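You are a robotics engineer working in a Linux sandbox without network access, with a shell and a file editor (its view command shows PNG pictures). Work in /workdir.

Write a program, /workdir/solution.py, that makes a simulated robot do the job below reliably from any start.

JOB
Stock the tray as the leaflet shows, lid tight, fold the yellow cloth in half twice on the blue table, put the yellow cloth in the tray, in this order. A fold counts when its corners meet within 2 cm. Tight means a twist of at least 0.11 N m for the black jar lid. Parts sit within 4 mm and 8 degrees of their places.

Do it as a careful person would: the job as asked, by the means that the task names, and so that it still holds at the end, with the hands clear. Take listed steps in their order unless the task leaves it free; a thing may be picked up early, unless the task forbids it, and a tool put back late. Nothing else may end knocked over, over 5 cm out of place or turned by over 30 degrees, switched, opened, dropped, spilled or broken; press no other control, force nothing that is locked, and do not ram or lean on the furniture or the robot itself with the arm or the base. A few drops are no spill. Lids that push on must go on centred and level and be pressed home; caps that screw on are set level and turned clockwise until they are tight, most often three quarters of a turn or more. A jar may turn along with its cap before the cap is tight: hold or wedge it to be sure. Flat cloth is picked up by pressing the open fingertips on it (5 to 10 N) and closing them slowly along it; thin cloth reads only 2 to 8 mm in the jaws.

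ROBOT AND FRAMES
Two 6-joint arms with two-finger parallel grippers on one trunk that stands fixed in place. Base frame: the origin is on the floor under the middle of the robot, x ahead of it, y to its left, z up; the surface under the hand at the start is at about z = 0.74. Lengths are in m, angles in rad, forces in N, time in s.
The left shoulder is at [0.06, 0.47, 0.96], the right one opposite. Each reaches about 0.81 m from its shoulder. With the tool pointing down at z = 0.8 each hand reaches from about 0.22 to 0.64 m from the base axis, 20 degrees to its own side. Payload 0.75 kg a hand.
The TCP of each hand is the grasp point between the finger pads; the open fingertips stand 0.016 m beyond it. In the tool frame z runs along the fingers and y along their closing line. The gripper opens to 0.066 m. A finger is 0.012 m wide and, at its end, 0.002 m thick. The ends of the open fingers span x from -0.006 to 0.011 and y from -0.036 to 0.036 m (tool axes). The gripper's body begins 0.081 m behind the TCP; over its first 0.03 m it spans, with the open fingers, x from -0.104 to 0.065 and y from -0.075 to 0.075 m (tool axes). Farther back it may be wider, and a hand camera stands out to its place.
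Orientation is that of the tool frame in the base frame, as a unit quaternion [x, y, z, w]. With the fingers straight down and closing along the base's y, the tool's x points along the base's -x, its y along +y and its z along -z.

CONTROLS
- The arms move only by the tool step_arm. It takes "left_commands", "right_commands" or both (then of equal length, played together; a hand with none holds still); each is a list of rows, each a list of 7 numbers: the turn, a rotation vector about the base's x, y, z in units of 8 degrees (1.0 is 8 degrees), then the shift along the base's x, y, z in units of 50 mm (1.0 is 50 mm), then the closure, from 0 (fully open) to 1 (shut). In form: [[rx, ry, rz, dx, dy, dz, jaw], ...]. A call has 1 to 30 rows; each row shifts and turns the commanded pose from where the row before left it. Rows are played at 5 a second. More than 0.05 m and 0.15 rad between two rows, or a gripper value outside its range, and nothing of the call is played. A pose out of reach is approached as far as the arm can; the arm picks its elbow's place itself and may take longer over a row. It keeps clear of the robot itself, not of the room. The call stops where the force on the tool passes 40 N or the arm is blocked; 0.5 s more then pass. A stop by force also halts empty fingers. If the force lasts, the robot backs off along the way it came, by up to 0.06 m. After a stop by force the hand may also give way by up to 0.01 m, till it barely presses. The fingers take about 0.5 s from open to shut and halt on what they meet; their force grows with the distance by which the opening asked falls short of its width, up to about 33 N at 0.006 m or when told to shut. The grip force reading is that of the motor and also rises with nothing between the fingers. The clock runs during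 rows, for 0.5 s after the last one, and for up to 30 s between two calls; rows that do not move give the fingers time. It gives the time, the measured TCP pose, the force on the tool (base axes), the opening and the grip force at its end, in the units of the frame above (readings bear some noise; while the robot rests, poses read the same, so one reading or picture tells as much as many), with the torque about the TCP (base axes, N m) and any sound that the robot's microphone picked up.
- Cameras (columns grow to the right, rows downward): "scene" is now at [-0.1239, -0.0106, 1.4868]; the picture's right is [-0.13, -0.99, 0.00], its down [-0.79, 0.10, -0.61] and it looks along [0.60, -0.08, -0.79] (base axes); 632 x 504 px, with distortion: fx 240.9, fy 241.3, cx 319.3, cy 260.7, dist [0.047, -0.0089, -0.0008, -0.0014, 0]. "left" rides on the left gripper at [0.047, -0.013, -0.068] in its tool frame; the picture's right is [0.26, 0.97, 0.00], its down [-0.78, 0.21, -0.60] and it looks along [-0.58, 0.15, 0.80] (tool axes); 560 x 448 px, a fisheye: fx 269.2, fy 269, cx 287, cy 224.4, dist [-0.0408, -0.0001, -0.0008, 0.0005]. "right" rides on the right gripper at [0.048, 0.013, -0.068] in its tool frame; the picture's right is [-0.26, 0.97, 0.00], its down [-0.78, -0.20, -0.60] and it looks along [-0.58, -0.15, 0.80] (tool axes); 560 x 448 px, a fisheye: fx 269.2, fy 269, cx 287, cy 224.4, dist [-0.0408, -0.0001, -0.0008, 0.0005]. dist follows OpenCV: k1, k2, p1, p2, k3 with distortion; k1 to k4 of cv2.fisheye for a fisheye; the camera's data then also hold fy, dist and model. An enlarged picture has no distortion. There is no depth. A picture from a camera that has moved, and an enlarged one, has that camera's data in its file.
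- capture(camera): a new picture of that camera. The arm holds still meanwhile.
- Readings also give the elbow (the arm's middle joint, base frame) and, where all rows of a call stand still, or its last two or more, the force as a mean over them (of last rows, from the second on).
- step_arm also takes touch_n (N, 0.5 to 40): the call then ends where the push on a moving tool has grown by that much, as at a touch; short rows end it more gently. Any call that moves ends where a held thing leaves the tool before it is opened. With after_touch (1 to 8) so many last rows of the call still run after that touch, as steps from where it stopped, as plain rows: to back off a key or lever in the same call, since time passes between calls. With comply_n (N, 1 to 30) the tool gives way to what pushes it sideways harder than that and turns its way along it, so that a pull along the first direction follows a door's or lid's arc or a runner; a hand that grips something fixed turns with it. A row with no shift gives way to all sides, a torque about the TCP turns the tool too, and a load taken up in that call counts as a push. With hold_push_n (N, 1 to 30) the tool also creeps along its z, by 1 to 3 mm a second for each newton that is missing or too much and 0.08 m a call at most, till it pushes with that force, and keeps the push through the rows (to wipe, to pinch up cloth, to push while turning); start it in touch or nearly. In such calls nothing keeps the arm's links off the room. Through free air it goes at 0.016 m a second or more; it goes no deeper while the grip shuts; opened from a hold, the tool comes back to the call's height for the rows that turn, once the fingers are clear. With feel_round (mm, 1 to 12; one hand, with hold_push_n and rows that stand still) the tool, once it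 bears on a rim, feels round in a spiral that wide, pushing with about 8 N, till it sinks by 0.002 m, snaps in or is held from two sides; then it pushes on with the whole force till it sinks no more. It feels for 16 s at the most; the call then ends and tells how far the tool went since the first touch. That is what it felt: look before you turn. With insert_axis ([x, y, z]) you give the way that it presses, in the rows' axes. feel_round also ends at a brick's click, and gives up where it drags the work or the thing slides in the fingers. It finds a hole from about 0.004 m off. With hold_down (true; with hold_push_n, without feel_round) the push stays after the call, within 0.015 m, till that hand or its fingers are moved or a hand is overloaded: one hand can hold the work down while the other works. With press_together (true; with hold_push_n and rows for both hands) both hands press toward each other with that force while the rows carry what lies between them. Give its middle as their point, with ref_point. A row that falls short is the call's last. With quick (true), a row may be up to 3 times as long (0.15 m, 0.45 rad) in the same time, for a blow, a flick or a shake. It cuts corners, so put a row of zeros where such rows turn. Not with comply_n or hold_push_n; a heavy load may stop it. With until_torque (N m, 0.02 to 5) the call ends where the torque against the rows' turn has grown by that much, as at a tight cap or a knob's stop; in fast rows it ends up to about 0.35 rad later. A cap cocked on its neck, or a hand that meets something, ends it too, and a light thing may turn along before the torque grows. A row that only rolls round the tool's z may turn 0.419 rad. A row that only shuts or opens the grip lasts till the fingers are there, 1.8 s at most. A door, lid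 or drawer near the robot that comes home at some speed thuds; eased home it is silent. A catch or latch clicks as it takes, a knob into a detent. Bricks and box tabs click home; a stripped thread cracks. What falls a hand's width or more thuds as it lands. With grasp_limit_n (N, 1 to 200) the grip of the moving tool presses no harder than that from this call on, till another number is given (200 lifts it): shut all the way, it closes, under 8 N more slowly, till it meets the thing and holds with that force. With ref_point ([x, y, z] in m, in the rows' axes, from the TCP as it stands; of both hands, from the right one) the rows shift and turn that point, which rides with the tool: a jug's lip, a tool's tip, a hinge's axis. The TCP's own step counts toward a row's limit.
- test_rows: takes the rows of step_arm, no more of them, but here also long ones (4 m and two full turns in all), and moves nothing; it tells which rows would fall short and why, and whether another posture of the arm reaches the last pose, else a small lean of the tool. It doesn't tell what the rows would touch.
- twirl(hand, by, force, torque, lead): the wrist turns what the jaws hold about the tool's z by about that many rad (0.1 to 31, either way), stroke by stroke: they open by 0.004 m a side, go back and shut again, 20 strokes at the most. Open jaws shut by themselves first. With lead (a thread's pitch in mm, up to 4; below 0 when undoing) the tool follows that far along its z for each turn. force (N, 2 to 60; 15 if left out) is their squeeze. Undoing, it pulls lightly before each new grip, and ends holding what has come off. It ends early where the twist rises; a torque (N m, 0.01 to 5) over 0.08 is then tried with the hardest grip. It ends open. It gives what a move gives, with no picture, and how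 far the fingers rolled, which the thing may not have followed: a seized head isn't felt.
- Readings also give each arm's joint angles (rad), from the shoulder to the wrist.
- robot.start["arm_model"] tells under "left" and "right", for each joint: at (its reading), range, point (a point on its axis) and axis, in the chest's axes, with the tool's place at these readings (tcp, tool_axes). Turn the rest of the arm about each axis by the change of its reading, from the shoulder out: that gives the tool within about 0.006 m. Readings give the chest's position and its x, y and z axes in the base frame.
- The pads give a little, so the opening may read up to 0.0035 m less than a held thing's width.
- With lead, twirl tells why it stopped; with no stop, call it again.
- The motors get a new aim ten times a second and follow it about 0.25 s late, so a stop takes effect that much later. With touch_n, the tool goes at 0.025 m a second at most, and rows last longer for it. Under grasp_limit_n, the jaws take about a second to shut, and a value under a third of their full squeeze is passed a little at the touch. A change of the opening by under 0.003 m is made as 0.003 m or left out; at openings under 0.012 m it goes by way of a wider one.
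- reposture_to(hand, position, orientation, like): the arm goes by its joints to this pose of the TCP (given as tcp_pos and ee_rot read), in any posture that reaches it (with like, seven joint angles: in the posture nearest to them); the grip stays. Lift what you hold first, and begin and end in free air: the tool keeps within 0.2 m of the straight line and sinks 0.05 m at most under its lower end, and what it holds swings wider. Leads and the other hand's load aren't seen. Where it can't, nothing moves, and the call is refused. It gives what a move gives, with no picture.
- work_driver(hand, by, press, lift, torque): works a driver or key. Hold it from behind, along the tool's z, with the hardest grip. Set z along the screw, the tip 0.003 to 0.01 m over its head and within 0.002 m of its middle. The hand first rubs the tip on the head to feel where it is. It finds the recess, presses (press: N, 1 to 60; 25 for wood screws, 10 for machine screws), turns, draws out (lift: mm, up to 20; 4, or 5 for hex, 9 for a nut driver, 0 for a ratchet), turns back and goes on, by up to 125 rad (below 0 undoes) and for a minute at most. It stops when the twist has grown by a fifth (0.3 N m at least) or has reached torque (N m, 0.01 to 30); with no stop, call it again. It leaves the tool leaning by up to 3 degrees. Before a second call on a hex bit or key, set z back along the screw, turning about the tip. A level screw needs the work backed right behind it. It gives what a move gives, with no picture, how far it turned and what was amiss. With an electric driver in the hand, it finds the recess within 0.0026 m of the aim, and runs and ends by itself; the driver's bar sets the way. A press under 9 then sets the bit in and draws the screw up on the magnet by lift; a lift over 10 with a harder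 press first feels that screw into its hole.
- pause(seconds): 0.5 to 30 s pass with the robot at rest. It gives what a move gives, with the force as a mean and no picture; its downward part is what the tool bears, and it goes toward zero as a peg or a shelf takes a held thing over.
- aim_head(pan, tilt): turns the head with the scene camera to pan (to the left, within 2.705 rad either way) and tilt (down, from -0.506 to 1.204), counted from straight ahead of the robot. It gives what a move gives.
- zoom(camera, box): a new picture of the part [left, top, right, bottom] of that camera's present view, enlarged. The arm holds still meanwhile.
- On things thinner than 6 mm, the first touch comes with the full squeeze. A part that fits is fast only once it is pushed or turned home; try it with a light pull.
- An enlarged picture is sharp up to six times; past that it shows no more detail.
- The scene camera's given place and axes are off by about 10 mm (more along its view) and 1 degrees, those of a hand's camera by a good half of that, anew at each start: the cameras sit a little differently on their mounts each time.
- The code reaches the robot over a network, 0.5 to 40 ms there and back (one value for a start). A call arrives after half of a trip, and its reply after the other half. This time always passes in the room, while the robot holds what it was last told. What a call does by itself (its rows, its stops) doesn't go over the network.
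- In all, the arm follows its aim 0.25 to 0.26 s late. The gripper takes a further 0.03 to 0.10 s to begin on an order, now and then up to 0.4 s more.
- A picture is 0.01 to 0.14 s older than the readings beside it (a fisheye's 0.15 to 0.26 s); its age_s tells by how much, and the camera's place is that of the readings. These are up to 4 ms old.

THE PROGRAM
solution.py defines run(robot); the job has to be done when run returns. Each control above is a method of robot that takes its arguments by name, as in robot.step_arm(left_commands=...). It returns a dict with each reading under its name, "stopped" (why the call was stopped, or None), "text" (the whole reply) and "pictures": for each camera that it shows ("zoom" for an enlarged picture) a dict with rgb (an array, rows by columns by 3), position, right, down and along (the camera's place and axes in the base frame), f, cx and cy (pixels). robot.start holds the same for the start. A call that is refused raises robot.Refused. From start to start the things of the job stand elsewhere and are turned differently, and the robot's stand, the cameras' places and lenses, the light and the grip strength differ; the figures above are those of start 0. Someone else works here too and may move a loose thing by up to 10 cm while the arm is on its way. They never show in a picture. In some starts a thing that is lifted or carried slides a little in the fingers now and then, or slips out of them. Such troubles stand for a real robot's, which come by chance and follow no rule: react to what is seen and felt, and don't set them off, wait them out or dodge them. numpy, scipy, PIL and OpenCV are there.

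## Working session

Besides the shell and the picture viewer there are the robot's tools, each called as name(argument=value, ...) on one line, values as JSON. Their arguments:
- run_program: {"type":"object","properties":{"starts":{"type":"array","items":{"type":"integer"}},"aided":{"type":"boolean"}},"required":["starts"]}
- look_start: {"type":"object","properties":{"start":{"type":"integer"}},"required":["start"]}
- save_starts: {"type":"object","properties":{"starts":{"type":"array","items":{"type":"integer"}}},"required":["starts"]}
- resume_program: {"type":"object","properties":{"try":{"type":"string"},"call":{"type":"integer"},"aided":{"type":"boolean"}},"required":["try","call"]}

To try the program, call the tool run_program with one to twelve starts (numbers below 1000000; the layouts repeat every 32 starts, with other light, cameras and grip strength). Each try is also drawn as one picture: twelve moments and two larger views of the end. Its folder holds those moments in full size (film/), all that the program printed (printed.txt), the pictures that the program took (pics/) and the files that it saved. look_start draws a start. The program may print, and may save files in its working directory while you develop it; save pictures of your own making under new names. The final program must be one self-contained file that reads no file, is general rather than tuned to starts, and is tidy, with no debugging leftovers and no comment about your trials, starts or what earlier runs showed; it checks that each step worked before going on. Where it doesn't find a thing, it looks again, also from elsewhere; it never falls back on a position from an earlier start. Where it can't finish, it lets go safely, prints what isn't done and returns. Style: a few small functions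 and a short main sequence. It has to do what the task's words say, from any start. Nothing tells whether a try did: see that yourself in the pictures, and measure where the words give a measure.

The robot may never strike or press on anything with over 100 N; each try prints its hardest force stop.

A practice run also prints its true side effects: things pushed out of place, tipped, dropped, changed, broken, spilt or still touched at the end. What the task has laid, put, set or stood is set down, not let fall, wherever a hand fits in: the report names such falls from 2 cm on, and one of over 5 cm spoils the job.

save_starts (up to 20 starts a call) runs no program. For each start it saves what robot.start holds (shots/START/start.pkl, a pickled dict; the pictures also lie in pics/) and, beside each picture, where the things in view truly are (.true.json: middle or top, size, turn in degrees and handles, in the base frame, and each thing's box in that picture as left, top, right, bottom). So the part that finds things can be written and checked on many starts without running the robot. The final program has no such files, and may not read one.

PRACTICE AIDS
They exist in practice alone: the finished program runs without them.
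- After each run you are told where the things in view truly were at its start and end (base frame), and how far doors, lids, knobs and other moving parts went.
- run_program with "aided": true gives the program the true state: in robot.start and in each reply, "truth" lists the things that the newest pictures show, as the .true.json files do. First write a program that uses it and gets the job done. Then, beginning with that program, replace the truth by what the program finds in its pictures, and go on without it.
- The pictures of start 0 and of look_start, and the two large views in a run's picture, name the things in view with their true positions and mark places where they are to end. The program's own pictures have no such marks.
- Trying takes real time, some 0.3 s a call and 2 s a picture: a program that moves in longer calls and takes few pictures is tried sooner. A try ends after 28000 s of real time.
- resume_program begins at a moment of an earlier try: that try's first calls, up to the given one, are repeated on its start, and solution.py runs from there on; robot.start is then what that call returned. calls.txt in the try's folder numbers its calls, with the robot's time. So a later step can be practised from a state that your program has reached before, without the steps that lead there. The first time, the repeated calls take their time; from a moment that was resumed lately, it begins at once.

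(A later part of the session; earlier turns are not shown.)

```bash
cd /workdir; cat src/80_cloth.py src/90_main.py
```

```text
# ---------------------------------------------------------------- seeing the cloth

SIDE, THICK = 0.32, 0.002  # of the square cloth
INSET = 0.011  # how far from a corner its edge is pinched

Spot = namedtuple("Spot", "at out layers rim")  # a place on the rim, the way out from there, and the rim round it
Tip = namedtuple("Tip", "at sides doubt")  # the doubt is under 1.5 for a true corner lying flat


class End(namedtuple("End", "pose width flaw corners")):
    """A square end of the cloth: x points out of its middle, and the flaw is how far it is from square."""

    def place(self, side, inset, back=0.0):
        """The place this far along the end from its left (1) or right (-1) corner, and so far back from it."""
        return self.corners[side] + inset * unit(self.corners[-side] - self.corners[side]) - back * self.pose[:3, 0]


class Outline:
    """The cloth's outline on the table in one picture."""

    def __init__(self, bench, view, centre=(0.53, 0.1), radius=0.46, layers=1):
        grid = plane_grid(np.subtract(centre[:2], radius), np.add(centre[:2], radius), 0.001, TABLE + THICK * layers)
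        pixels = view.project(grid)
        rgb = sample(view.plain, pixels)
        yellow = (rgb[..., 0] + rgb[..., 1] - 2 * rgb[..., 2]) / (rgb.sum(-1) + 15) > 0.13
        shown = view.contains(pixels) & bench.on_table(grid, 0.002) & ~bench.tray.covers(grid - (0.012, 0, 0), 0.014)
        yellow = cv2.morphologyEx(np.uint8(yellow & shown & (rgb.sum(-1) > 75)), cv2.MORPH_OPEN, np.ones((2, 2)), anchor=(0, 0))
        rims = cv2.findContours(largest(yellow > 0), cv2.RETR_EXTERNAL, cv2.CHAIN_APPROX_NONE)[0]
        if not rims or len(rims[0]) < 100:
            raise Trouble("the cloth was not found")
        j, i = rims[0][:, 0].T
        self.share, self.centre = cv2.contourArea(rims[0]) / 1e6 / SIDE ** 2, grid[i, j].mean(0)
        free = cv2.erode(np.uint8(shown), np.ones((5, 5)), borderValue=0)[i, j] & ~view.hidden(grid[i, j])
        along = np.cumsum(np.r_[0, length(np.diff(cv2.blur(grid[i, j], (1, 5)), axis=0))])
        even = np.searchsorted(along, np.arange(0, along[-1], 0.001))
        self.points, self.free, self.view, self.layers = grid[i, j][even], free[even] > 0, view, layers

    def tips(self):
        """The outline's pointed places."""
        points = self.points
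        before, after = np.roll(points, 12, 0) - points, np.roll(points, -12, 0) - points
        sharp = (unit(before) * unit(after)).sum(1)
        peaks = sharp == np.max([np.roll(sharp, k) for k in range(-10, 11)], 0)
        for k in np.flatnonzero(peaks & (sharp > -0.7) & (np.cross(before, after)[:, 2] < 0)):
            arms = [(k + way * np.arange(4, 24)) % len(points) for way in (1, -1)]
            if self.free[np.concatenate(arms)].all():
                middles = np.array([points[arm].mean(0) for arm in arms])
                sides = unit([np.linspace(-1, 1, len(arm)) @ (points[arm] - points[k]) for arm in arms])
                bent = max(np.cross(points[arm] - middle, side)[:, 2].std() for arm, middle, side in zip(arms, middles, sides))
                meet = middles[0] + sides[0] * np.linalg.lstsq(sides.T * [1, -1], middles[1] - middles[0], rcond=None)[0][0]
                blunt, angle = length(points - meet).min(), np.degrees(np.arccos(np.clip(sides[0] @ sides[1], -1, 1)))
                at = meet if blunt < 0.003 else points[k]
                doubt = max(blunt + 2 * bent - 0.003, 0) / 0.002 + abs(angle - 90) / 10 + self.creases(at, sides)
                yield Tip(at, sides, doubt)

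    def creases(self, at, sides):
        """How strongly shadows of folds or other layers show just inside a tip."""
        patch = at + plane_grid((0.004, 0.004), (0.036, 0.036), 0.001, 0)[..., :2] @ sides
        shade = np.log(blur(sample(self.view.rgb, self.view.project(patch))[..., :2].sum(-1), 1.5) + 1)
        return np.clip((np.percentile(np.hypot(*np.gradient(shade)), 95) - 0.01) / 0.015, 0, 2.5)

    def spot(self, at, out, around=0.045):
        return Spot(at, out, self.layers, self.points[length(self.points - at) < around][::round(around / 0.015)])

    def spots(self, tip):
        """The two places beside a tip where the fingers can close along one of its sides."""
        wide = max(abs(np.cross(*tip.sides)[2]), 0.6)
        return [self.spot(tip.at + INSET / wide * edge, -side) for edge, side in (tip.sides, tip.sides[::-1])]

    def on_end(self, end, side, inset):
        return self.spot(self.points[length(self.points - end.place(side, inset, -0.005)).argmin()], end.pose[:3, 0])

    def beside(self, tip, far):
        """The two places on the rim this far from a tip."""
        k = length(self.points - tip.at).argmin()
        runs = [self.points[(k + round(way * far * 1000) + np.array([-15, 0, 15])) % len(self.points)] for way in (1, -1)]
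        return [self.spot(at, unit(np.cross(after - before, UP))) for before, at, after in runs]

    def bulge(self, start, end):
        """How far the rim keeps from the straight line between two of its places."""
        return cKDTree(self.points).query(np.linspace(start, end, 12)[2:-2])[0].max()

    def shift_of(self, spot):
        """How far the rim round a spot has to be shifted to lie on this outline, and how well it then does."""
        shifts = plane_grid((-0.03, -0.03), (0.03, 0.03), 0.001, 0).reshape(-1, 3)
        rim = spot.rim[self.view.contains(self.view.project(spot.rim))]
        misses = np.minimum(cKDTree(self.points).query(rim + shifts[:, None])[0], 0.006).mean(1)
        best = (misses + 0.02 * length(shifts)).argmin()
        return shifts[best], misses[best]

    def end(self, out, depth=0.1):
        """The best fit of a square end that faces about this way."""
        fits = []
        for turn in np.radians(bearing(out) + np.arange(-40, 40.1, 0.5)):
            x, y, _ = apply(frame(turn=-turn * UP), self.points).T
            x, y = x[x > x.max() - depth], y[x > x.max() - depth]
            front, left, right = (np.median(v[v > v.max() - 0.015]) for v in (x, y, -y))
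            misses = np.abs([x - front, y - left, y + right]).min(0)
            pose = frame(turn=turn * UP) @ frame((front, (left - right) / 2, self.centre[2]))
            fits.append((np.minimum(misses, 0.008).mean(), pose, left + right))
        _, pose, width = min(fits, key=lambda fit: fit[0])
        edge = [(0, y, 0) for y in np.linspace(-width, width, 30) / 2] + [(-0.035, y / 2, 0) for y in (-width, width)]
        corners = {side: self.points[(self.points @ (pose[:3, 0] + side * pose[1, 1] * pose[:3, 1])).argmax()] for side in (1, -1)}
        return End(pose, width, cKDTree(self.points).query(apply(pose, edge))[0].max(), corners)


def see_cloth(bench, layers=1):
    return Outline(bench, bench.look(bench.spot(0.2, 0.3), 0.33), layers=layers)


# ---------------------------------------------------------------- the job

def set_up(bench):
    bench.park()
    bench.find_tray()
    bench.calibrate()
    bench.map_table()


def fold_and_stow(bench):
    """Fold the cloth twice and put it in the tray; whatever goes wrong, spread it out and begin again."""
    bench.heap = bench.heap[:0]
    for attempts_left in reversed(range(4)):
        try:
            checkpoint(bench, "cloth")  #DEV
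            strip = turn_strip(bench, first_fold(bench))
            checkpoint(bench, "turned")  #DEV
            packet = second_fold(bench, strip)
            checkpoint(bench, "fold2")  #DEV
            return stow(bench, packet)
        except Trouble as trouble:
            trace("trouble", trouble); snap(bench, "trouble")  #DEV
            if not attempts_left:
                raise trouble
            put_down(bench)


def run(robot):
    robot = Rec(robot)  #DEV
    bench = Bench(robot)
    jar, lid, *others = bench.parts
    steps = [("find the tray", set_up), ("stock the jar", stock, jar), ("set its lid on", stock, lid), ("tighten the lid", tighten, lid),
             *[("stock the " + part.name, stock, part) for part in others], ("fold the cloth and put it in the tray", fold_and_stow)]
    while steps:
        _, step, *things = steps[0]
        try:
            step(bench, *things)
        except (Trouble, robot.Refused) as trouble:
            print(f"Stopped: {trouble}. Not done: " + "; ".join(name for name, *_ in steps))
            return put_down(bench)
        trace("done", steps[0][0]); report() if "stick" in steps[0][0] else 0; checkpoint(bench, "step")  #DEV
        steps.pop(0)
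    print("The job is done.")
```

```bash
cd /workdir; diff /tmp/src_041/85_handling.py src/85_handling.py; diff /tmp/src_041/80_cloth.py src/80_cloth.py; for f in 10_geometry 20_view 30_arm 40_tray 50_parts 60_bench 70_stock 90_main; do cmp /tmp/src_041/$f.py src/$f.py; done
```

```text
5,7c5,7
< SPRING = {1: 0.014, 2: 0.014}  # by layers: how far a pinched edge springs out when the fingers let go
< TRAILS = 0.24  # how far behind the hands the far end of a laid cloth lies
< TILT = {1: 40, 2: 12}  # by layers: fingers that point along the cloth by so many degrees leave less of a kink in it
---
> HEMS = {1: {1: 0.024, -1: 0.024}, 2: {1: 0.026, -1: 0.013}}  # by layers and side: how far from its corner an end is pinched
> SPRING = {1: 0.012, 2: 0.007}  # by layers: how far a pinched end reaches beyond the fingers when they let go
> TILT = 45  # fingers that point along the cloth by so many degrees leave less of a kink in it
36c36
< def reaching(arm, grip):
---
> def reaching(arm, grip, out=None):
38c38
<     axis = unit(np.cross(grip[:3, 3] - arm.shoulder, UP))
---
>     axis = unit(np.cross(grip[:3, 3] - arm.shoulder if out is None else out, UP))
43c43
< def carry(grips, way, speed=0.2):
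---
> def carry(grips, way, speed=0.2, out=None):
49c49
<         stopped = together({arm: [reaching(arm, pose @ grip) for pose in way] for arm, grip in grips.items()}, speed)
---
>         stopped = together({arm: [reaching(arm, pose @ grip, out) for pose in way] for arm, grip in grips.items()}, speed)
263c263
<         picks = {arm: best_pinching(bench, arm, [outline.on_end(end, arm.sign, INSET)], [bearing(end.pose[:3, 0]) + 90 * arm.sign])
---
>         picks = {arm: best_pinching(bench, arm, [outline.on_end(end, arm.sign, HEMS[1][arm.sign])], [bearing(end.pose[:3, 0]) + 90 * arm.sign])
301,323c301,313
< def take_end(bench, picks, most, stances):
<     """Pinch an end of the cloth with both hands; gives their grips, at most so far apart, with these headings and leans."""
<     if not pinch_all(bench, picks):
<         raise Trouble("the cloth could not be picked up")
<     span = min(length(fingertips(bench.left) - fingertips(bench.right)) + 0.004, most)
<     return {arm: tool((0, arm.sign * span / 2, 0), *stance) for arm, stance in zip(bench.arms, stances)}
< 
< 
< def fold(bench, grips, layers, y, sideways):
<     """Lay the cloth out, bring the held end back onto the one that trails, and let go; gives the cloth's outline."""
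<     lay(bench, grips, y, 0.315 - 0.015 * layers, max(TRUNK[0] + 0.085 + TILT[layers] / 600 - bench.desk[0, 3], 0.025) + TRAILS, VARIANT['lay'][layers])
<     if layers == 2: v = bench.look(bench.spot(0.1, y), 0.09); trace('laid', (0,), cloth_truth(), [a.width for a in bench.arms]); draw('laid', v.rgb)  #DEV
<     outline = see_cloth(bench, layers)
<     end = outline.end(-between(bench)[:3, 0])
<     bites = {arm: TRAILS + apply(inv(end.pose), fingertips(arm))[0] for arm in grips}  # beyond the usual
<     snap(bench, "lay", outline)  #DEV
<     trace("trailing", layers, round(end.width, 3), round(end.flaw, 3), round(bearing(end.pose[:3, 0])), np.round(list(bites.values()), 3), end.pose[:3, 3].round(4))  #DEV
<     if abs(end.width - SIDE / layers) > 0.02 or end.flaw > 0.022 or max(bites.values()) > 0.045:
<         raise Trouble("the cloth did not lie flat")
<     grips = {arm: frame(((layers - 1) * bites[arm], 0, 0), (0, -np.radians(TILT[layers]), 0)) @ grip for arm, grip in grips.items()}
<     goal = end.pose @ frame((-SPRING[layers], -sideways(end), 0), np.pi * UP)
<     carry(grips, [goal @ frame((x, 0, z)) for x, z in ((0.14, 0.115), (0.05, 0.065), (0.015, 0.018 + 0.004 * layers))], 0.1)
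<     carry(grips, [goal @ frame((0, 0, 0.004 + 0.004 * layers))], 0.05)
---
> def fold(bench, end, layers, tilt, leans):
>     """Bring the held corners down on those of this end and let go; gives the cloth's outline."""
>     out, turn, grips = end.pose[:3, 0], frame(turn=turn_of(end.pose)) @ frame(turn=(0, np.radians(tilt), 0)), {}
>     for arm, lean in zip(bench.arms, leans):
>         at = frame(level(end.place(arm.sign, HEMS[layers][arm.sign], SPRING[layers])))
>         grips[arm] = at @ turn @ tool((0, 0, 0), 90 * arm.sign, lean)
>     far = (end.pose[:3, 3] - between(bench)[:3, 3]) @ out
>     path = (0.26, 0.05), (0.205, 0.095), (0.14, 0.115), (0.05, 0.065), (0.015, 0.018 + 0.004 * layers)
>     way = [frame(z * UP - x * out) for x, z in path if x < far - 0.02]
>     trace("aim", layers, [end.corners[s].round(4).tolist() for s in (1, -1)], round(bearing(out)))  #DEV
>     carry(grips, way[:-1], 0.1, bench.desk[:3, 0]); way = way[-1:]; snap(bench, "over"); [trace("eye", a.side, a.look() and 0) for a in bench.arms]  #DEV
>     carry(grips, way, 0.1, bench.desk[:3, 0])
>     carry(grips, [frame((0.004 + 0.004 * layers) * UP)], 0.05, bench.desk[:3, 0])
331,333c321,333
<     """Fold the cloth so that its corners meet near the robot."""
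<     grips = take_end(bench, spread(bench), SIDE - 2 * INSET, ((-90, 0), (90, 0)))
<     outline = fold(bench, grips, 1, aside(bench, 0.06, 0.2), lambda end: 0)
---
>     """Lay the cloth out by one edge and bring that back onto the one that trails."""
>     if not pinch_all(bench, spread(bench)):
>         raise Trouble("the cloth could not be picked up")
>     span = min(length(fingertips(bench.left) - fingertips(bench.right)) + 0.004, SIDE - sum(HEMS[1].values()))
>     grips = {arm: tool((0, arm.sign * span / 2, 0), -90 * arm.sign) for arm in bench.arms}
>     lay(bench, grips, aside(bench, 0.06, 0.2), 0.3, max(TRUNK[0] + 0.16 - bench.desk[0, 3], 0.025) + 0.24, TILT)
>     outline = see_cloth(bench)
>     end = outline.end(-between(bench)[:3, 0])
>     snap(bench, "lay", outline)  #DEV
>     trace("trailing", 1, round(end.width, 3), round(end.flaw, 3), round(bearing(end.pose[:3, 0])), end.pose[:3, 3].round(4))  #DEV
>     if abs(end.width - SIDE) > 0.02 or end.flaw > 0.022 or apply(inv(end.pose), between(bench)[:3, 3])[0] > -0.195:
>         raise Trouble("the cloth did not lie flat")
>     outline = fold(bench, end, 1, TILT, (0, 0))
357,358c357,358
<     goal = frame(bench.spot(0.185, aside(bench, 0.085, 0.2), start[2, 3] - TABLE), turn_of(bench.desk) - np.pi / 2 * UP)
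<     grips = {arm: tool((0, 0.12 * arm.sign, 0), 130 - 40 * arm.sign) for arm in bench.arms}
---
>     goal = frame(bench.spot(0.185, aside(bench, 0.02, 0.13), start[2, 3] - TABLE), turn_of(bench.desk) - np.pi / 2 * UP)
>     grips = {bench.left: tool((-0.04, 0.11, 0), 90), bench.right: tool((0, -0.12, 0), 170)}
360c360
<     way = [nudged(start, gap(start, goal) * np.repeat([min(1.4 * part, 1), part], 3)) for part in np.linspace(0, 1, 7)[1:]]
---
>     way = [nudged(start, gap(start, goal) * [min(1.4 * part, 1), part ** 2, 1, 1, 1, part]) for part in np.linspace(0, 1, 7)[1:]]
371,377c371,377
<     """Fold the strip with the hands leaning apart, so that its corners meet near the robot."""
<     (left, right), insets = bench.arms, (0.026, 0.013)
<     end = outline.end(-bench.desk[:3, 0], 0.25)
<     ahead = bearing(end.pose[:3, 0]) + 180
<     trace("strip", round(outline.share, 3), round(end.width, 3), round(end.flaw, 3), round(bearing(end.pose[:3, 0])), end.pose[:3, 3].round(4))  #DEV
<     for arm, inset, leans, most in zip(bench.arms, insets, ((0, -6), (-8, -14, -20, -26)), (0.0055, OPEN)):
<         if not pinch(bench, arm, best_pinching(bench, arm, [outline.on_end(end, arm.sign, inset)], [ahead + 90 * arm.sign], leans), most):
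---
>     """Draw the strip nearer by its near end and bring that over onto the far one, with the hands leaning apart."""
>     (left, right), near = bench.arms, outline.end(-bench.desk[:3, 0], 0.25)
>     ahead = bearing(near.pose[:3, 0]) + 180
>     trace("strip", round(outline.share, 3), round(near.width, 3), round(near.flaw, 3), round(ahead), [near.corners[s].round(4).tolist() for s in (1, -1)])  #DEV
>     for arm, leans, most in (left, (0, -6), 0.0055), (right, (-8, -14, -20, -26), OPEN):
>         spot = outline.on_end(near, arm.sign, HEMS[2][arm.sign])
>         if not pinch(bench, arm, best_pinching(bench, arm, [spot], [ahead + 90 * arm.sign], leans), most):
381,384c381,388
<     span = min((fingertips(right) - fingertips(left)) @ end.pose[:3, 1] + 0.004, SIDE / 2 - sum(insets))
<     grips = {arm: tool((0, arm.sign * span / 2, 0), 90 * arm.sign, -18) for arm in bench.arms}
<     snap(bench, "gathered")  #DEV
<     outline = fold(bench, grips, 2, aside(bench, -0.01, 0.125), lambda end: end.width / 2 - insets[0] - span / 2)
---
>     start, span = between(bench)[:3, 3], near.width - sum(HEMS[2].values())
>     grips = {arm: tool((0, arm.sign * span / 2, 0), 90 * arm.sign, -22) for arm in bench.arms}
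>     carry(grips, [frame(level((x, start[1]), z), turn_of(bench.desk)) for x, z in ((start[0] - 0.015, 0.05), (TRUNK[0] + 0.035, 0.08))], 0.08)
>     outline = see_cloth(bench, 2)
>     far = outline.end(bench.desk[:3, 0], 0.08)
>     snap(bench, "gathered", outline)  #DEV
>     trace("trailing", 2, round(far.width, 3), round(far.flaw, 3), round(bearing(far.pose[:3, 0])), far.pose[:3, 3].round(4))  #DEV
>     outline = fold(bench, far, 2, 24, (-24, -12))
391c395
<     arm, end = bench.right, outline.end(bench.desk[:3, 0])
---
>     arm, end = bench.right, outline.end(-bench.desk[:3, 0])
393c397
<     if not pinch(bench, arm, best_pinching(bench, arm, [spot], [bearing(spot.out) + 90], (12, 20, 28, 36, 44))):
---
>     if not pinch(bench, arm, best_pinching(bench, arm, [spot], [bearing(spot.out) - 90], (12, 20, 28, 36, 44))):
397,399c401,403
<     (x, y, _), yaw = apply(inv(well), spot.at - SIDE / 4 * spot.out), np.radians(wrapped(bearing(spot.out) - bearing(well[:3, 0])))
<     way = [frame((x + 0.05 * np.sin(a), y - 0.05 + 0.05 * np.cos(a), height), (yaw * (1 - a / 1.57) - a) * UP) for a in np.linspace(0, 1.57, 6)]
<     way += [frame((0, y, z), -1.57 * UP) for y, z in ((0.03, height), (-0.005, 0.02))]
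---
>     (x, y, _), yaw = apply(inv(well), spot.at - SIDE / 4 * spot.out), np.radians(wrapped(bearing(spot.out) - bearing(-well[:3, 0])))
>     way = [frame((x - x * np.sin(a), y - x + x * np.cos(a), height), (yaw * (1 - a / 1.57) + a) * UP) for a in np.linspace(0, 1.57, 6)]
>     way += [frame((0, y, z), 1.57 * UP) for y, z in ((0.03, height), (-0.005, 0.02))]
401c405
<         carry({arm: tool((SIDE / 4 - 0.032, 0, 0), 90, 12)}, [well @ pose for pose in part], 0.08)
---
>         carry({arm: tool((0.032 - SIDE / 4, 0, 0), 90, 12)}, [well @ pose for pose in part], 0.08)
7d6
< End = namedtuple("End", "pose width flaw")  # x points out of the middle of a square end; how far it is from square
10a10,17
> class End(namedtuple("End", "pose width flaw corners")):
>     """A square end of the cloth: x points out of its middle, and the flaw is how far it is from square."""
> 
>     def place(self, side, inset, back=0.0):
>         """The place this far along the end from its left (1) or right (-1) corner, and so far back from it."""
>         return self.corners[side] + inset * unit(self.corners[-side] - self.corners[side]) - back * self.pose[:3, 0]
> 
> 
64,65c71
<         """The place on a square end this far from its left (1) or right (-1) corner, as seen from outside."""
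<         return self.spot(apply(end.pose, (0, side * (inset - end.width / 2), 0)), end.pose[:3, 0])
---
>         return self.spot(self.points[length(self.points - end.place(side, inset, -0.005)).argmin()], end.pose[:3, 0])
97c103,104
<         return End(pose, width, cKDTree(self.points).query(apply(pose, edge))[0].max())
---
>         corners = {side: self.points[(self.points @ (pose[:3, 0] + side * pose[1, 1] * pose[:3, 1])).argmax()] for side in (1, -1)}
>         return End(pose, width, cKDTree(self.points).query(apply(pose, edge))[0].max(), corners)
/tmp/src_041/60_bench.py src/60_bench.py differ: byte 4325, line 78
/tmp/src_041/70_stock.py src/70_stock.py differ: byte 308, line 6
```

```bash
cd /workdir; cat src/70_stock.py
```

```text
# ---------------------------------------------------------------- stocking the tray

DEPTH = 0.02  # of the holes
LID_RESTS, LID_SINKS = 0.047, 0.005  # how high on the jar the loose lid rests, and how far it screws down
LID_TURN, STEP = 540, 8  # degrees: the length of its thread, and one row of turning
TIGHT = 0.11  # N m
PLAY = 0.016  # how much wider than a part the fingers open


def opening(part, play=PLAY):
    return min(2 * part.girth(part.grip) + play, OPEN)


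def effort(arm, pose, width, things):
    """The cost of working at this pose: infinite where the arm cannot get or the hand does not fit."""
    if arm.stretch(pose) > REACH:
        return np.inf
    room = min(clearance(raised(pose, up), width, things) for up in (0, 0.03))
    if room < 0.003:
        return np.inf
    return arm.strain(pose) + 0.1 * arm.strain(arm.within_reach(raised(pose, 0.06))) + 0.01 / min(room, 0.02)


def holds(part, pose):
    """Ways to take the part at this pose: (lean, tool pose) for the fingers round its gripping height."""
    if pose[2, 2] > 0.5:
        ways = [(lean, heading) for lean in (0, 10, 20, 30, 36, 42) for heading in range(0, 360, 15)]
    else:
        ways = [(lean, bearing(pose[:3, 2]) + flip) for lean in (-40, -35, -28, -20, 0, 15, 30, 50) for flip in (0, 180)]
    return [(lean, tool(apply(pose, UP * part.grip), heading, lean) @ frame(-PINCH)) for lean, heading in ways]


def best_placing(arm, part, held, goals, things):
    """The cheapest of the goal poses for a part with this pose in the tool: (cost, tool pose)."""
    poses = [goal @ inv(held) for goal in goals]
    return min(((effort(arm, pose, opening(part, 0.008), things), pose) for pose in poses), key=lambda p: p[0])


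def best_move(bench, arm, part, pose, goals):
    """The cheapest way for an arm to take the part at `pose` to one of the goals: (cost, tool pose to take it)."""
    things, best, placings = bench.obstacles(part), (np.inf, None), {}
    for lean, hand in holds(part, pose):
        cost = effort(arm, hand, opening(part), things) + abs(lean) / 15
        if cost < best[0]:
            key = lean if pose[2, 2] > 0.5 else hand.tobytes()
            if key not in placings:
                placings[key] = best_placing(arm, part, inv(hand) @ pose, goals, things)[0]
            best = min(best, (cost + placings[key], hand), key=lambda b: b[0])
    return best


def spins(pose):
    return [pose @ frame(turn=np.radians(spin) * UP) for spin in range(0, 360, 15)]


def seat(bench, part):
    """The part's pose when it is in its place."""
    if part.name == "lid":
        return frame(bench.tray.hole("jar") + (LID_RESTS - DEPTH) * UP)
    return frame(bench.tray.hole(part.name) - DEPTH * UP)


def resting(part, spot, heading=None):
    stance = part.stance(heading)
    return shifted(stance, spot - apply(stance, UP * part.height / 2) * [1, 1, 0])


def plan(bench, part, wanted):
    """Arm, tool pose to take the part, and where to set it down out of the wanted part's way or on its own; None is its seat."""
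    right, seats = bench.right, spins(seat(bench, part))
    cost, hand = best_move(bench, right, part, part.pose, seats) if part is wanted else (np.inf, None)
    best = (cost, right, hand, None)
    spots = bench.table_places(0.02, 0.05)
    spots = spots if part is wanted else spots[length(spots - wanted.pose[:3, 3]) > 0.16]
    room = cKDTree(bench.obstacles(part)[:, :2]).query(spots[:, :2])[0]
    far = np.max([length(spots - arm.shoulder) for arm in bench.arms], 0)
    for tried, spot in enumerate(spots[np.argsort(far - 2 * np.minimum(room, 0.07))[:12]]):
        if best[0] < 6 + 2 * tried:
            break
        upright = resting(part, spot)
        stops = [(best_move(bench, right, part, upright, seats)[0] + 2, upright)]
        for heading in range(-135, 181, 45) if part.pose[2, 2] < 0.5 else ():
            pose = resting(part, spot, heading)
            stops.append((2 + min(best_move(bench, right, part, pose, seats)[0],
                                  best_move(bench, right, part, pose, spins(upright))[0] / 4 + stops[0][0]), pose))
        for later, pose in sorted(stops, key=lambda stop: stop[0]):
            for arm in bench.arms if later < best[0] else ():
                now, hand = best_move(bench, arm, part, part.pose, spins(pose))
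                best = min(best, (later + now / 4, arm, hand, pose), key=lambda b: b[0])
    trace("cost", cost, best[0])  #DEV
    return best[1:] if best[0] < np.inf else None


def next_move(bench, wanted):
    """The part to move and the plan for it: the wanted one, or else the nearest one that may be in its way."""
    parts = [part for part in bench.loose if part.pose is not None]
    for part in sorted(parts, key=lambda part: length(part.pose[:3, 3] - wanted.pose[:3, 3]))[:3]:
        if way := plan(bench, part, wanted):
            return part, *way
    raise Trouble(f"no hand can get at the {wanted.name}")


def approach(bench, arm, part, hand, width):
    """Bring the hand to this pose at the part, following it by the hand's camera; gives whether it is still there."""
    held, top = inv(hand) @ part.pose, apply(part.pose, part.surface()[0])[:, 2].max()
    arm.closure = closure_for(width)
    bench.travel(arm, arm.within_reach(raised(hand, max(top + 0.04 - hand[2, 3], 0.03))))
    for height in (0.012, 0):
        pose, share = part.refine([arm.look()], part.pose, reach=0.008)
        trace("take", part.name, round(share, 2), np.round(gap(part.pose, pose)[:3] * 1000, 1), np.round(gap(pose @ inv(held), arm.pose) * 1000, 1))  #DEV
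        if share < 0.42 or not arm.lower(raised(pose @ inv(held), height)):
            return False
        part.pose = pose
    return True


def take(bench, arm, part, hand):
    """Grip the part; gives its pose in the tool, or None if the hand has missed it."""
    if approach(bench, arm, part, hand, opening(part)):
        held = inv(arm.pose) @ part.pose
        held[1, 3] -= apply(held, UP * part.grip)[1]
        if abs(arm.grip(0, 5) - 2 * part.girth(part.grip) + 0.001) < 0.004:
            return held
    let_go(arm, part)
    return None


def let_go(arm, part):
    arm.grip(opening(part, 0.01))
    arm.move(raised(arm.pose, 0.02), speed=0.08)
    arm.move(arm.within_reach(raised(arm.pose, 0.05)))


def sight_held(bench, arm, part, held):
    """The part's pose in the tool as the hand's and the head's cameras show it now: it may have slid down."""
    hand = arm.pose
    views = [arm.look(), bench.look(apply(hand @ held, UP * part.height / 2), 0.06)]
    views[1].hand, views[1].width = hand, arm.width
    best = (0.35, held)
    for slide in np.arange(0, min(part.height - part.grip + 0.004, 0.03), 0.007):
        if best[0] < 0.6:
            pose, share = part.refine(views, raised(hand @ held, -slide), [0.004, 0.001, 0.004, 0.015, 0.15, 0.015], hand)
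            trace("held", part.name, slide, round(share, 2), np.round(gap(held, inv(hand) @ pose) * ([1e3] * 3 + [57] * 3), 1))  #DEV
            best = max(best, (share - 2 * slide, inv(hand) @ pose), key=lambda b: b[0])
    return best[1]


def put(bench, arm, part, held, stop):
    """Carry the part to the stop, or without one to its seat, and lower it there; gives whether it got there."""
    goal = seat(bench, part) if stop is None else stop
    rim = 0 if stop is not None else 0.004 if part.name == "lid" else DEPTH
    hand = best_placing(arm, part, held, spins(goal), bench.obstacles(part))[1]
    arm.move(raised(arm.pose, 0.02), speed=0.1)
    bench.travel(arm, arm.within_reach(raised(hand, rim + 0.04)), (part, held))
    for _ in range(4):
        arm.lower(raised(hand, rim + 0.022))
        if arm.width < part.girth(part.grip):
            return False
        held = sight_held(bench, arm, part, held)
        hand = min((pose @ inv(held) for pose in spins(goal)), key=lambda pose: length(gap(hand, pose)))
        free = arm.lower(raised(hand, rim + 0.002)) and arm.lower(hand)
        if rim and not free:
            arm.press(4, feel_round=4)
        part.pose = arm.pose @ held
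        trace("put", part.name, np.round(gap(hand, arm.pose) * 1000, 1))  #DEV
        if not rim or part.pose[2, 3] - goal[2, 3] < max(rim / 2, 0.004):
            arm.ease()
            return True
        arm.move(raised(hand, rim + 0.03), speed=0.1)
    return False


def seated(bench, part):
    """Whether the head camera shows the part in its place."""
    bench.park()
    bench.track_tray()
    goal = seat(bench, part)
    view = bench.look(apply(goal, UP * part.grip), 0.07)
    pose, share = part.refine([view], goal, [0.002, 0.002, 0.002, 0.05, 0.05, 1e-3])
    trace("seated", part.name, round(share, 2), np.round(gap(goal, pose) * ([1e3] * 3 + [57] * 3), 1), part.match(view, frame(), goal[None, :3, 3]))  #DEV
    return share > (0.75 if part.name == "lid" else 0.45)


def stock(bench, wanted):
    """Bring a part to its place, by way of a free spot if the right hand cannot take it there at once."""
    misses = 0
    for _ in range(10):
        bench.survey(wanted, distrust=misses % 3 == 2)
        part, arm, hand, stop = next_move(bench, wanted)
        trace("plan", part.name, arm.side, hand[:3, 3], np.round(hand[:3, 2], 2), None if stop is None else (stop[:3, 3], stop[:3, 2]))  #DEV
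        held = take(bench, arm, part, hand)
        if held is None:
            misses += 1
            continue
        start = part.pose
        done = put(bench, arm, part, held, stop)
        if not done and arm.width > part.girth(part.grip):
            put(bench, arm, part, held, start)
        let_go(arm, part)
        if done and stop is None and seated(bench, part):
            part.pose = seat(bench, part)
            bench.loose.remove(part)
            return
    raise Trouble(f"the {wanted.name} could not be brought to its place")


def draw_tray(bench, goal, near):
    """Slide the tray by its front wall till it is so near to this pose."""
    arm, grip = bench.right, tool((0.004 - Tray.HALF[0], -0.075, 0.03), 90)
    for _ in range(3):
        bench.park()
        bench.track_tray()
        trace("draw", np.round(gap(bench.tray.pose, goal) * ([1e3] * 3 + [57] * 3), 1))  #DEV
        if length(gap(bench.tray.pose, goal) * [1, 1, 1, 0, 0, 0.15]) < near:
            return
        arm.closure = closure_for(0.04)
        bench.travel(arm, raised(bench.tray.pose @ grip, 0.04))
        if arm.lower(bench.tray.pose @ grip) and arm.grip(0) > 0.004:
            arm.move(goal @ grip, speed=0.05)
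            bench.move_tray(goal @ inv(bench.tray.pose))
        arm.grip(0.04)
        arm.move(raised(arm.pose, 0.05))
    raise Trouble("the tray could not be moved")


def on_lid(lid, heading):
    return tool(apply(lid.pose, UP * 0.007), heading) @ frame(-TIPS * UP)


def stroke(bench, arm, lid):
    """Headings of the longest clockwise turn that the hand can give the lid."""
    things, best, headings = bench.obstacles(lid), [], []
    for heading in range(168, -180, -STEP):
        fits = arm.strain(on_lid(lid, heading)) < np.inf and clearance(on_lid(lid, heading), OPEN, things) > 0.002
        headings = headings + [heading] if fits else []
        best = max(best, headings, key=len)
    return best[max(len(best) // 2 - 12, 0):][:24]


def turn_lid(arm, lid, steps, share):
    """Press the gripped lid down with a share of the grip's force and turn it by some steps; gives the twists."""
    axis, twists, force = frame(lid.pose[:3, 3]), [], max(share * arm.reply["right_grip_force"], 14)
    arm.drive[1] = 1
    arm.play(arm.rows([arm.pose], [1], force) + arm.rest())
    start=arm.pose; trace("loaded", arm.force)  #DEV
    for run in np.array_split(range(steps), steps // 9 + 1):
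        turns = [axis @ frame(turn=np.radians(-STEP * (k + 1)) * UP) @ inv(axis) @ arm.pose for k in range(len(run))]
        if arm.press(force, arm.rows(turns, [1] * len(turns), force)):
            arm.push = 0.0
            return []
        twists.append(arm.reply["right_ft_torque"][2])
    a=arm.pose  #DEV
    arm.move(arm.pose)
    trace("unloaded", steps, round(np.degrees(np.arccos(-a[2,2]))), round(force,1), twists, "slid", np.round(1000*(apply(a,TIPS)-apply(start,TIPS)),1), "back", np.round(1000*(fingertips(arm)-apply(a,TIPS)),1), arm.force)  #DEV
    return twists


def screw_down(bench, lid):
    """Turn the lid stroke by stroke, pressing the jar fast in its hole; gives whether the twist has risen enough."""
    arm, turned, idle, share = bench.right, 0, [], 0.5
    headings = stroke(bench, arm, lid)
    for _ in range(14 * (len(headings) > 5)):
        lid.pose = raised(lid.pose, seat(bench, lid)[2, 3] - LID_SINKS * min(turned / LID_TURN, 1) - lid.pose[2, 3])
        if take(bench, arm, lid, on_lid(lid, headings[0])) is None:
            bench.park()
            bench.track_tray()
            lid.pose = seat(bench, lid)
            continue
        twists = turn_lid(arm, lid, len(headings) - 1, share)
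        let_go(arm, lid)
        bench.look(apply(bench.tray.pose,(0.06,0.04,0.03)),0.12); j,l,t=truth('white tester jar'),truth('black jar lid'),truth('wooden tray'); trace("twist", turned, round(np.mean(twists or 0),2), *((j['yaw'], l['yaw'], l['centre'][2], t['centre'][:2], t['yaw']) if j else ()))  #DEV
        if turned < LID_TURN / 2:
            idle += twists
        elif turned >= LID_TURN and twists:
            if np.mean(twists) > np.median(idle) + TIGHT:
                return True
            share = min(share + 0.07, 0.7)
        turned += STEP * (len(headings) - 1) * bool(twists)
    return False


def tighten(bench, lid):
    """Screw the lid down with the hand upright, for which the tray may have to stand nearer for a while."""
    home, out = bench.tray.pose, (lid.pose[:3, 3] - bench.right.shoulder) * [1, 1, 0]
    draw_tray(bench, shifted(home, -unit(out) * max(length(out) - 0.568, 0)), 0.016)
    tight = screw_down(bench, lid)
    draw_tray(bench, home, 0.03)
    lid.pose = raised(seat(bench, lid), -LID_SINKS)
    if not tight:
        raise Trouble("the lid did not get tight")
```

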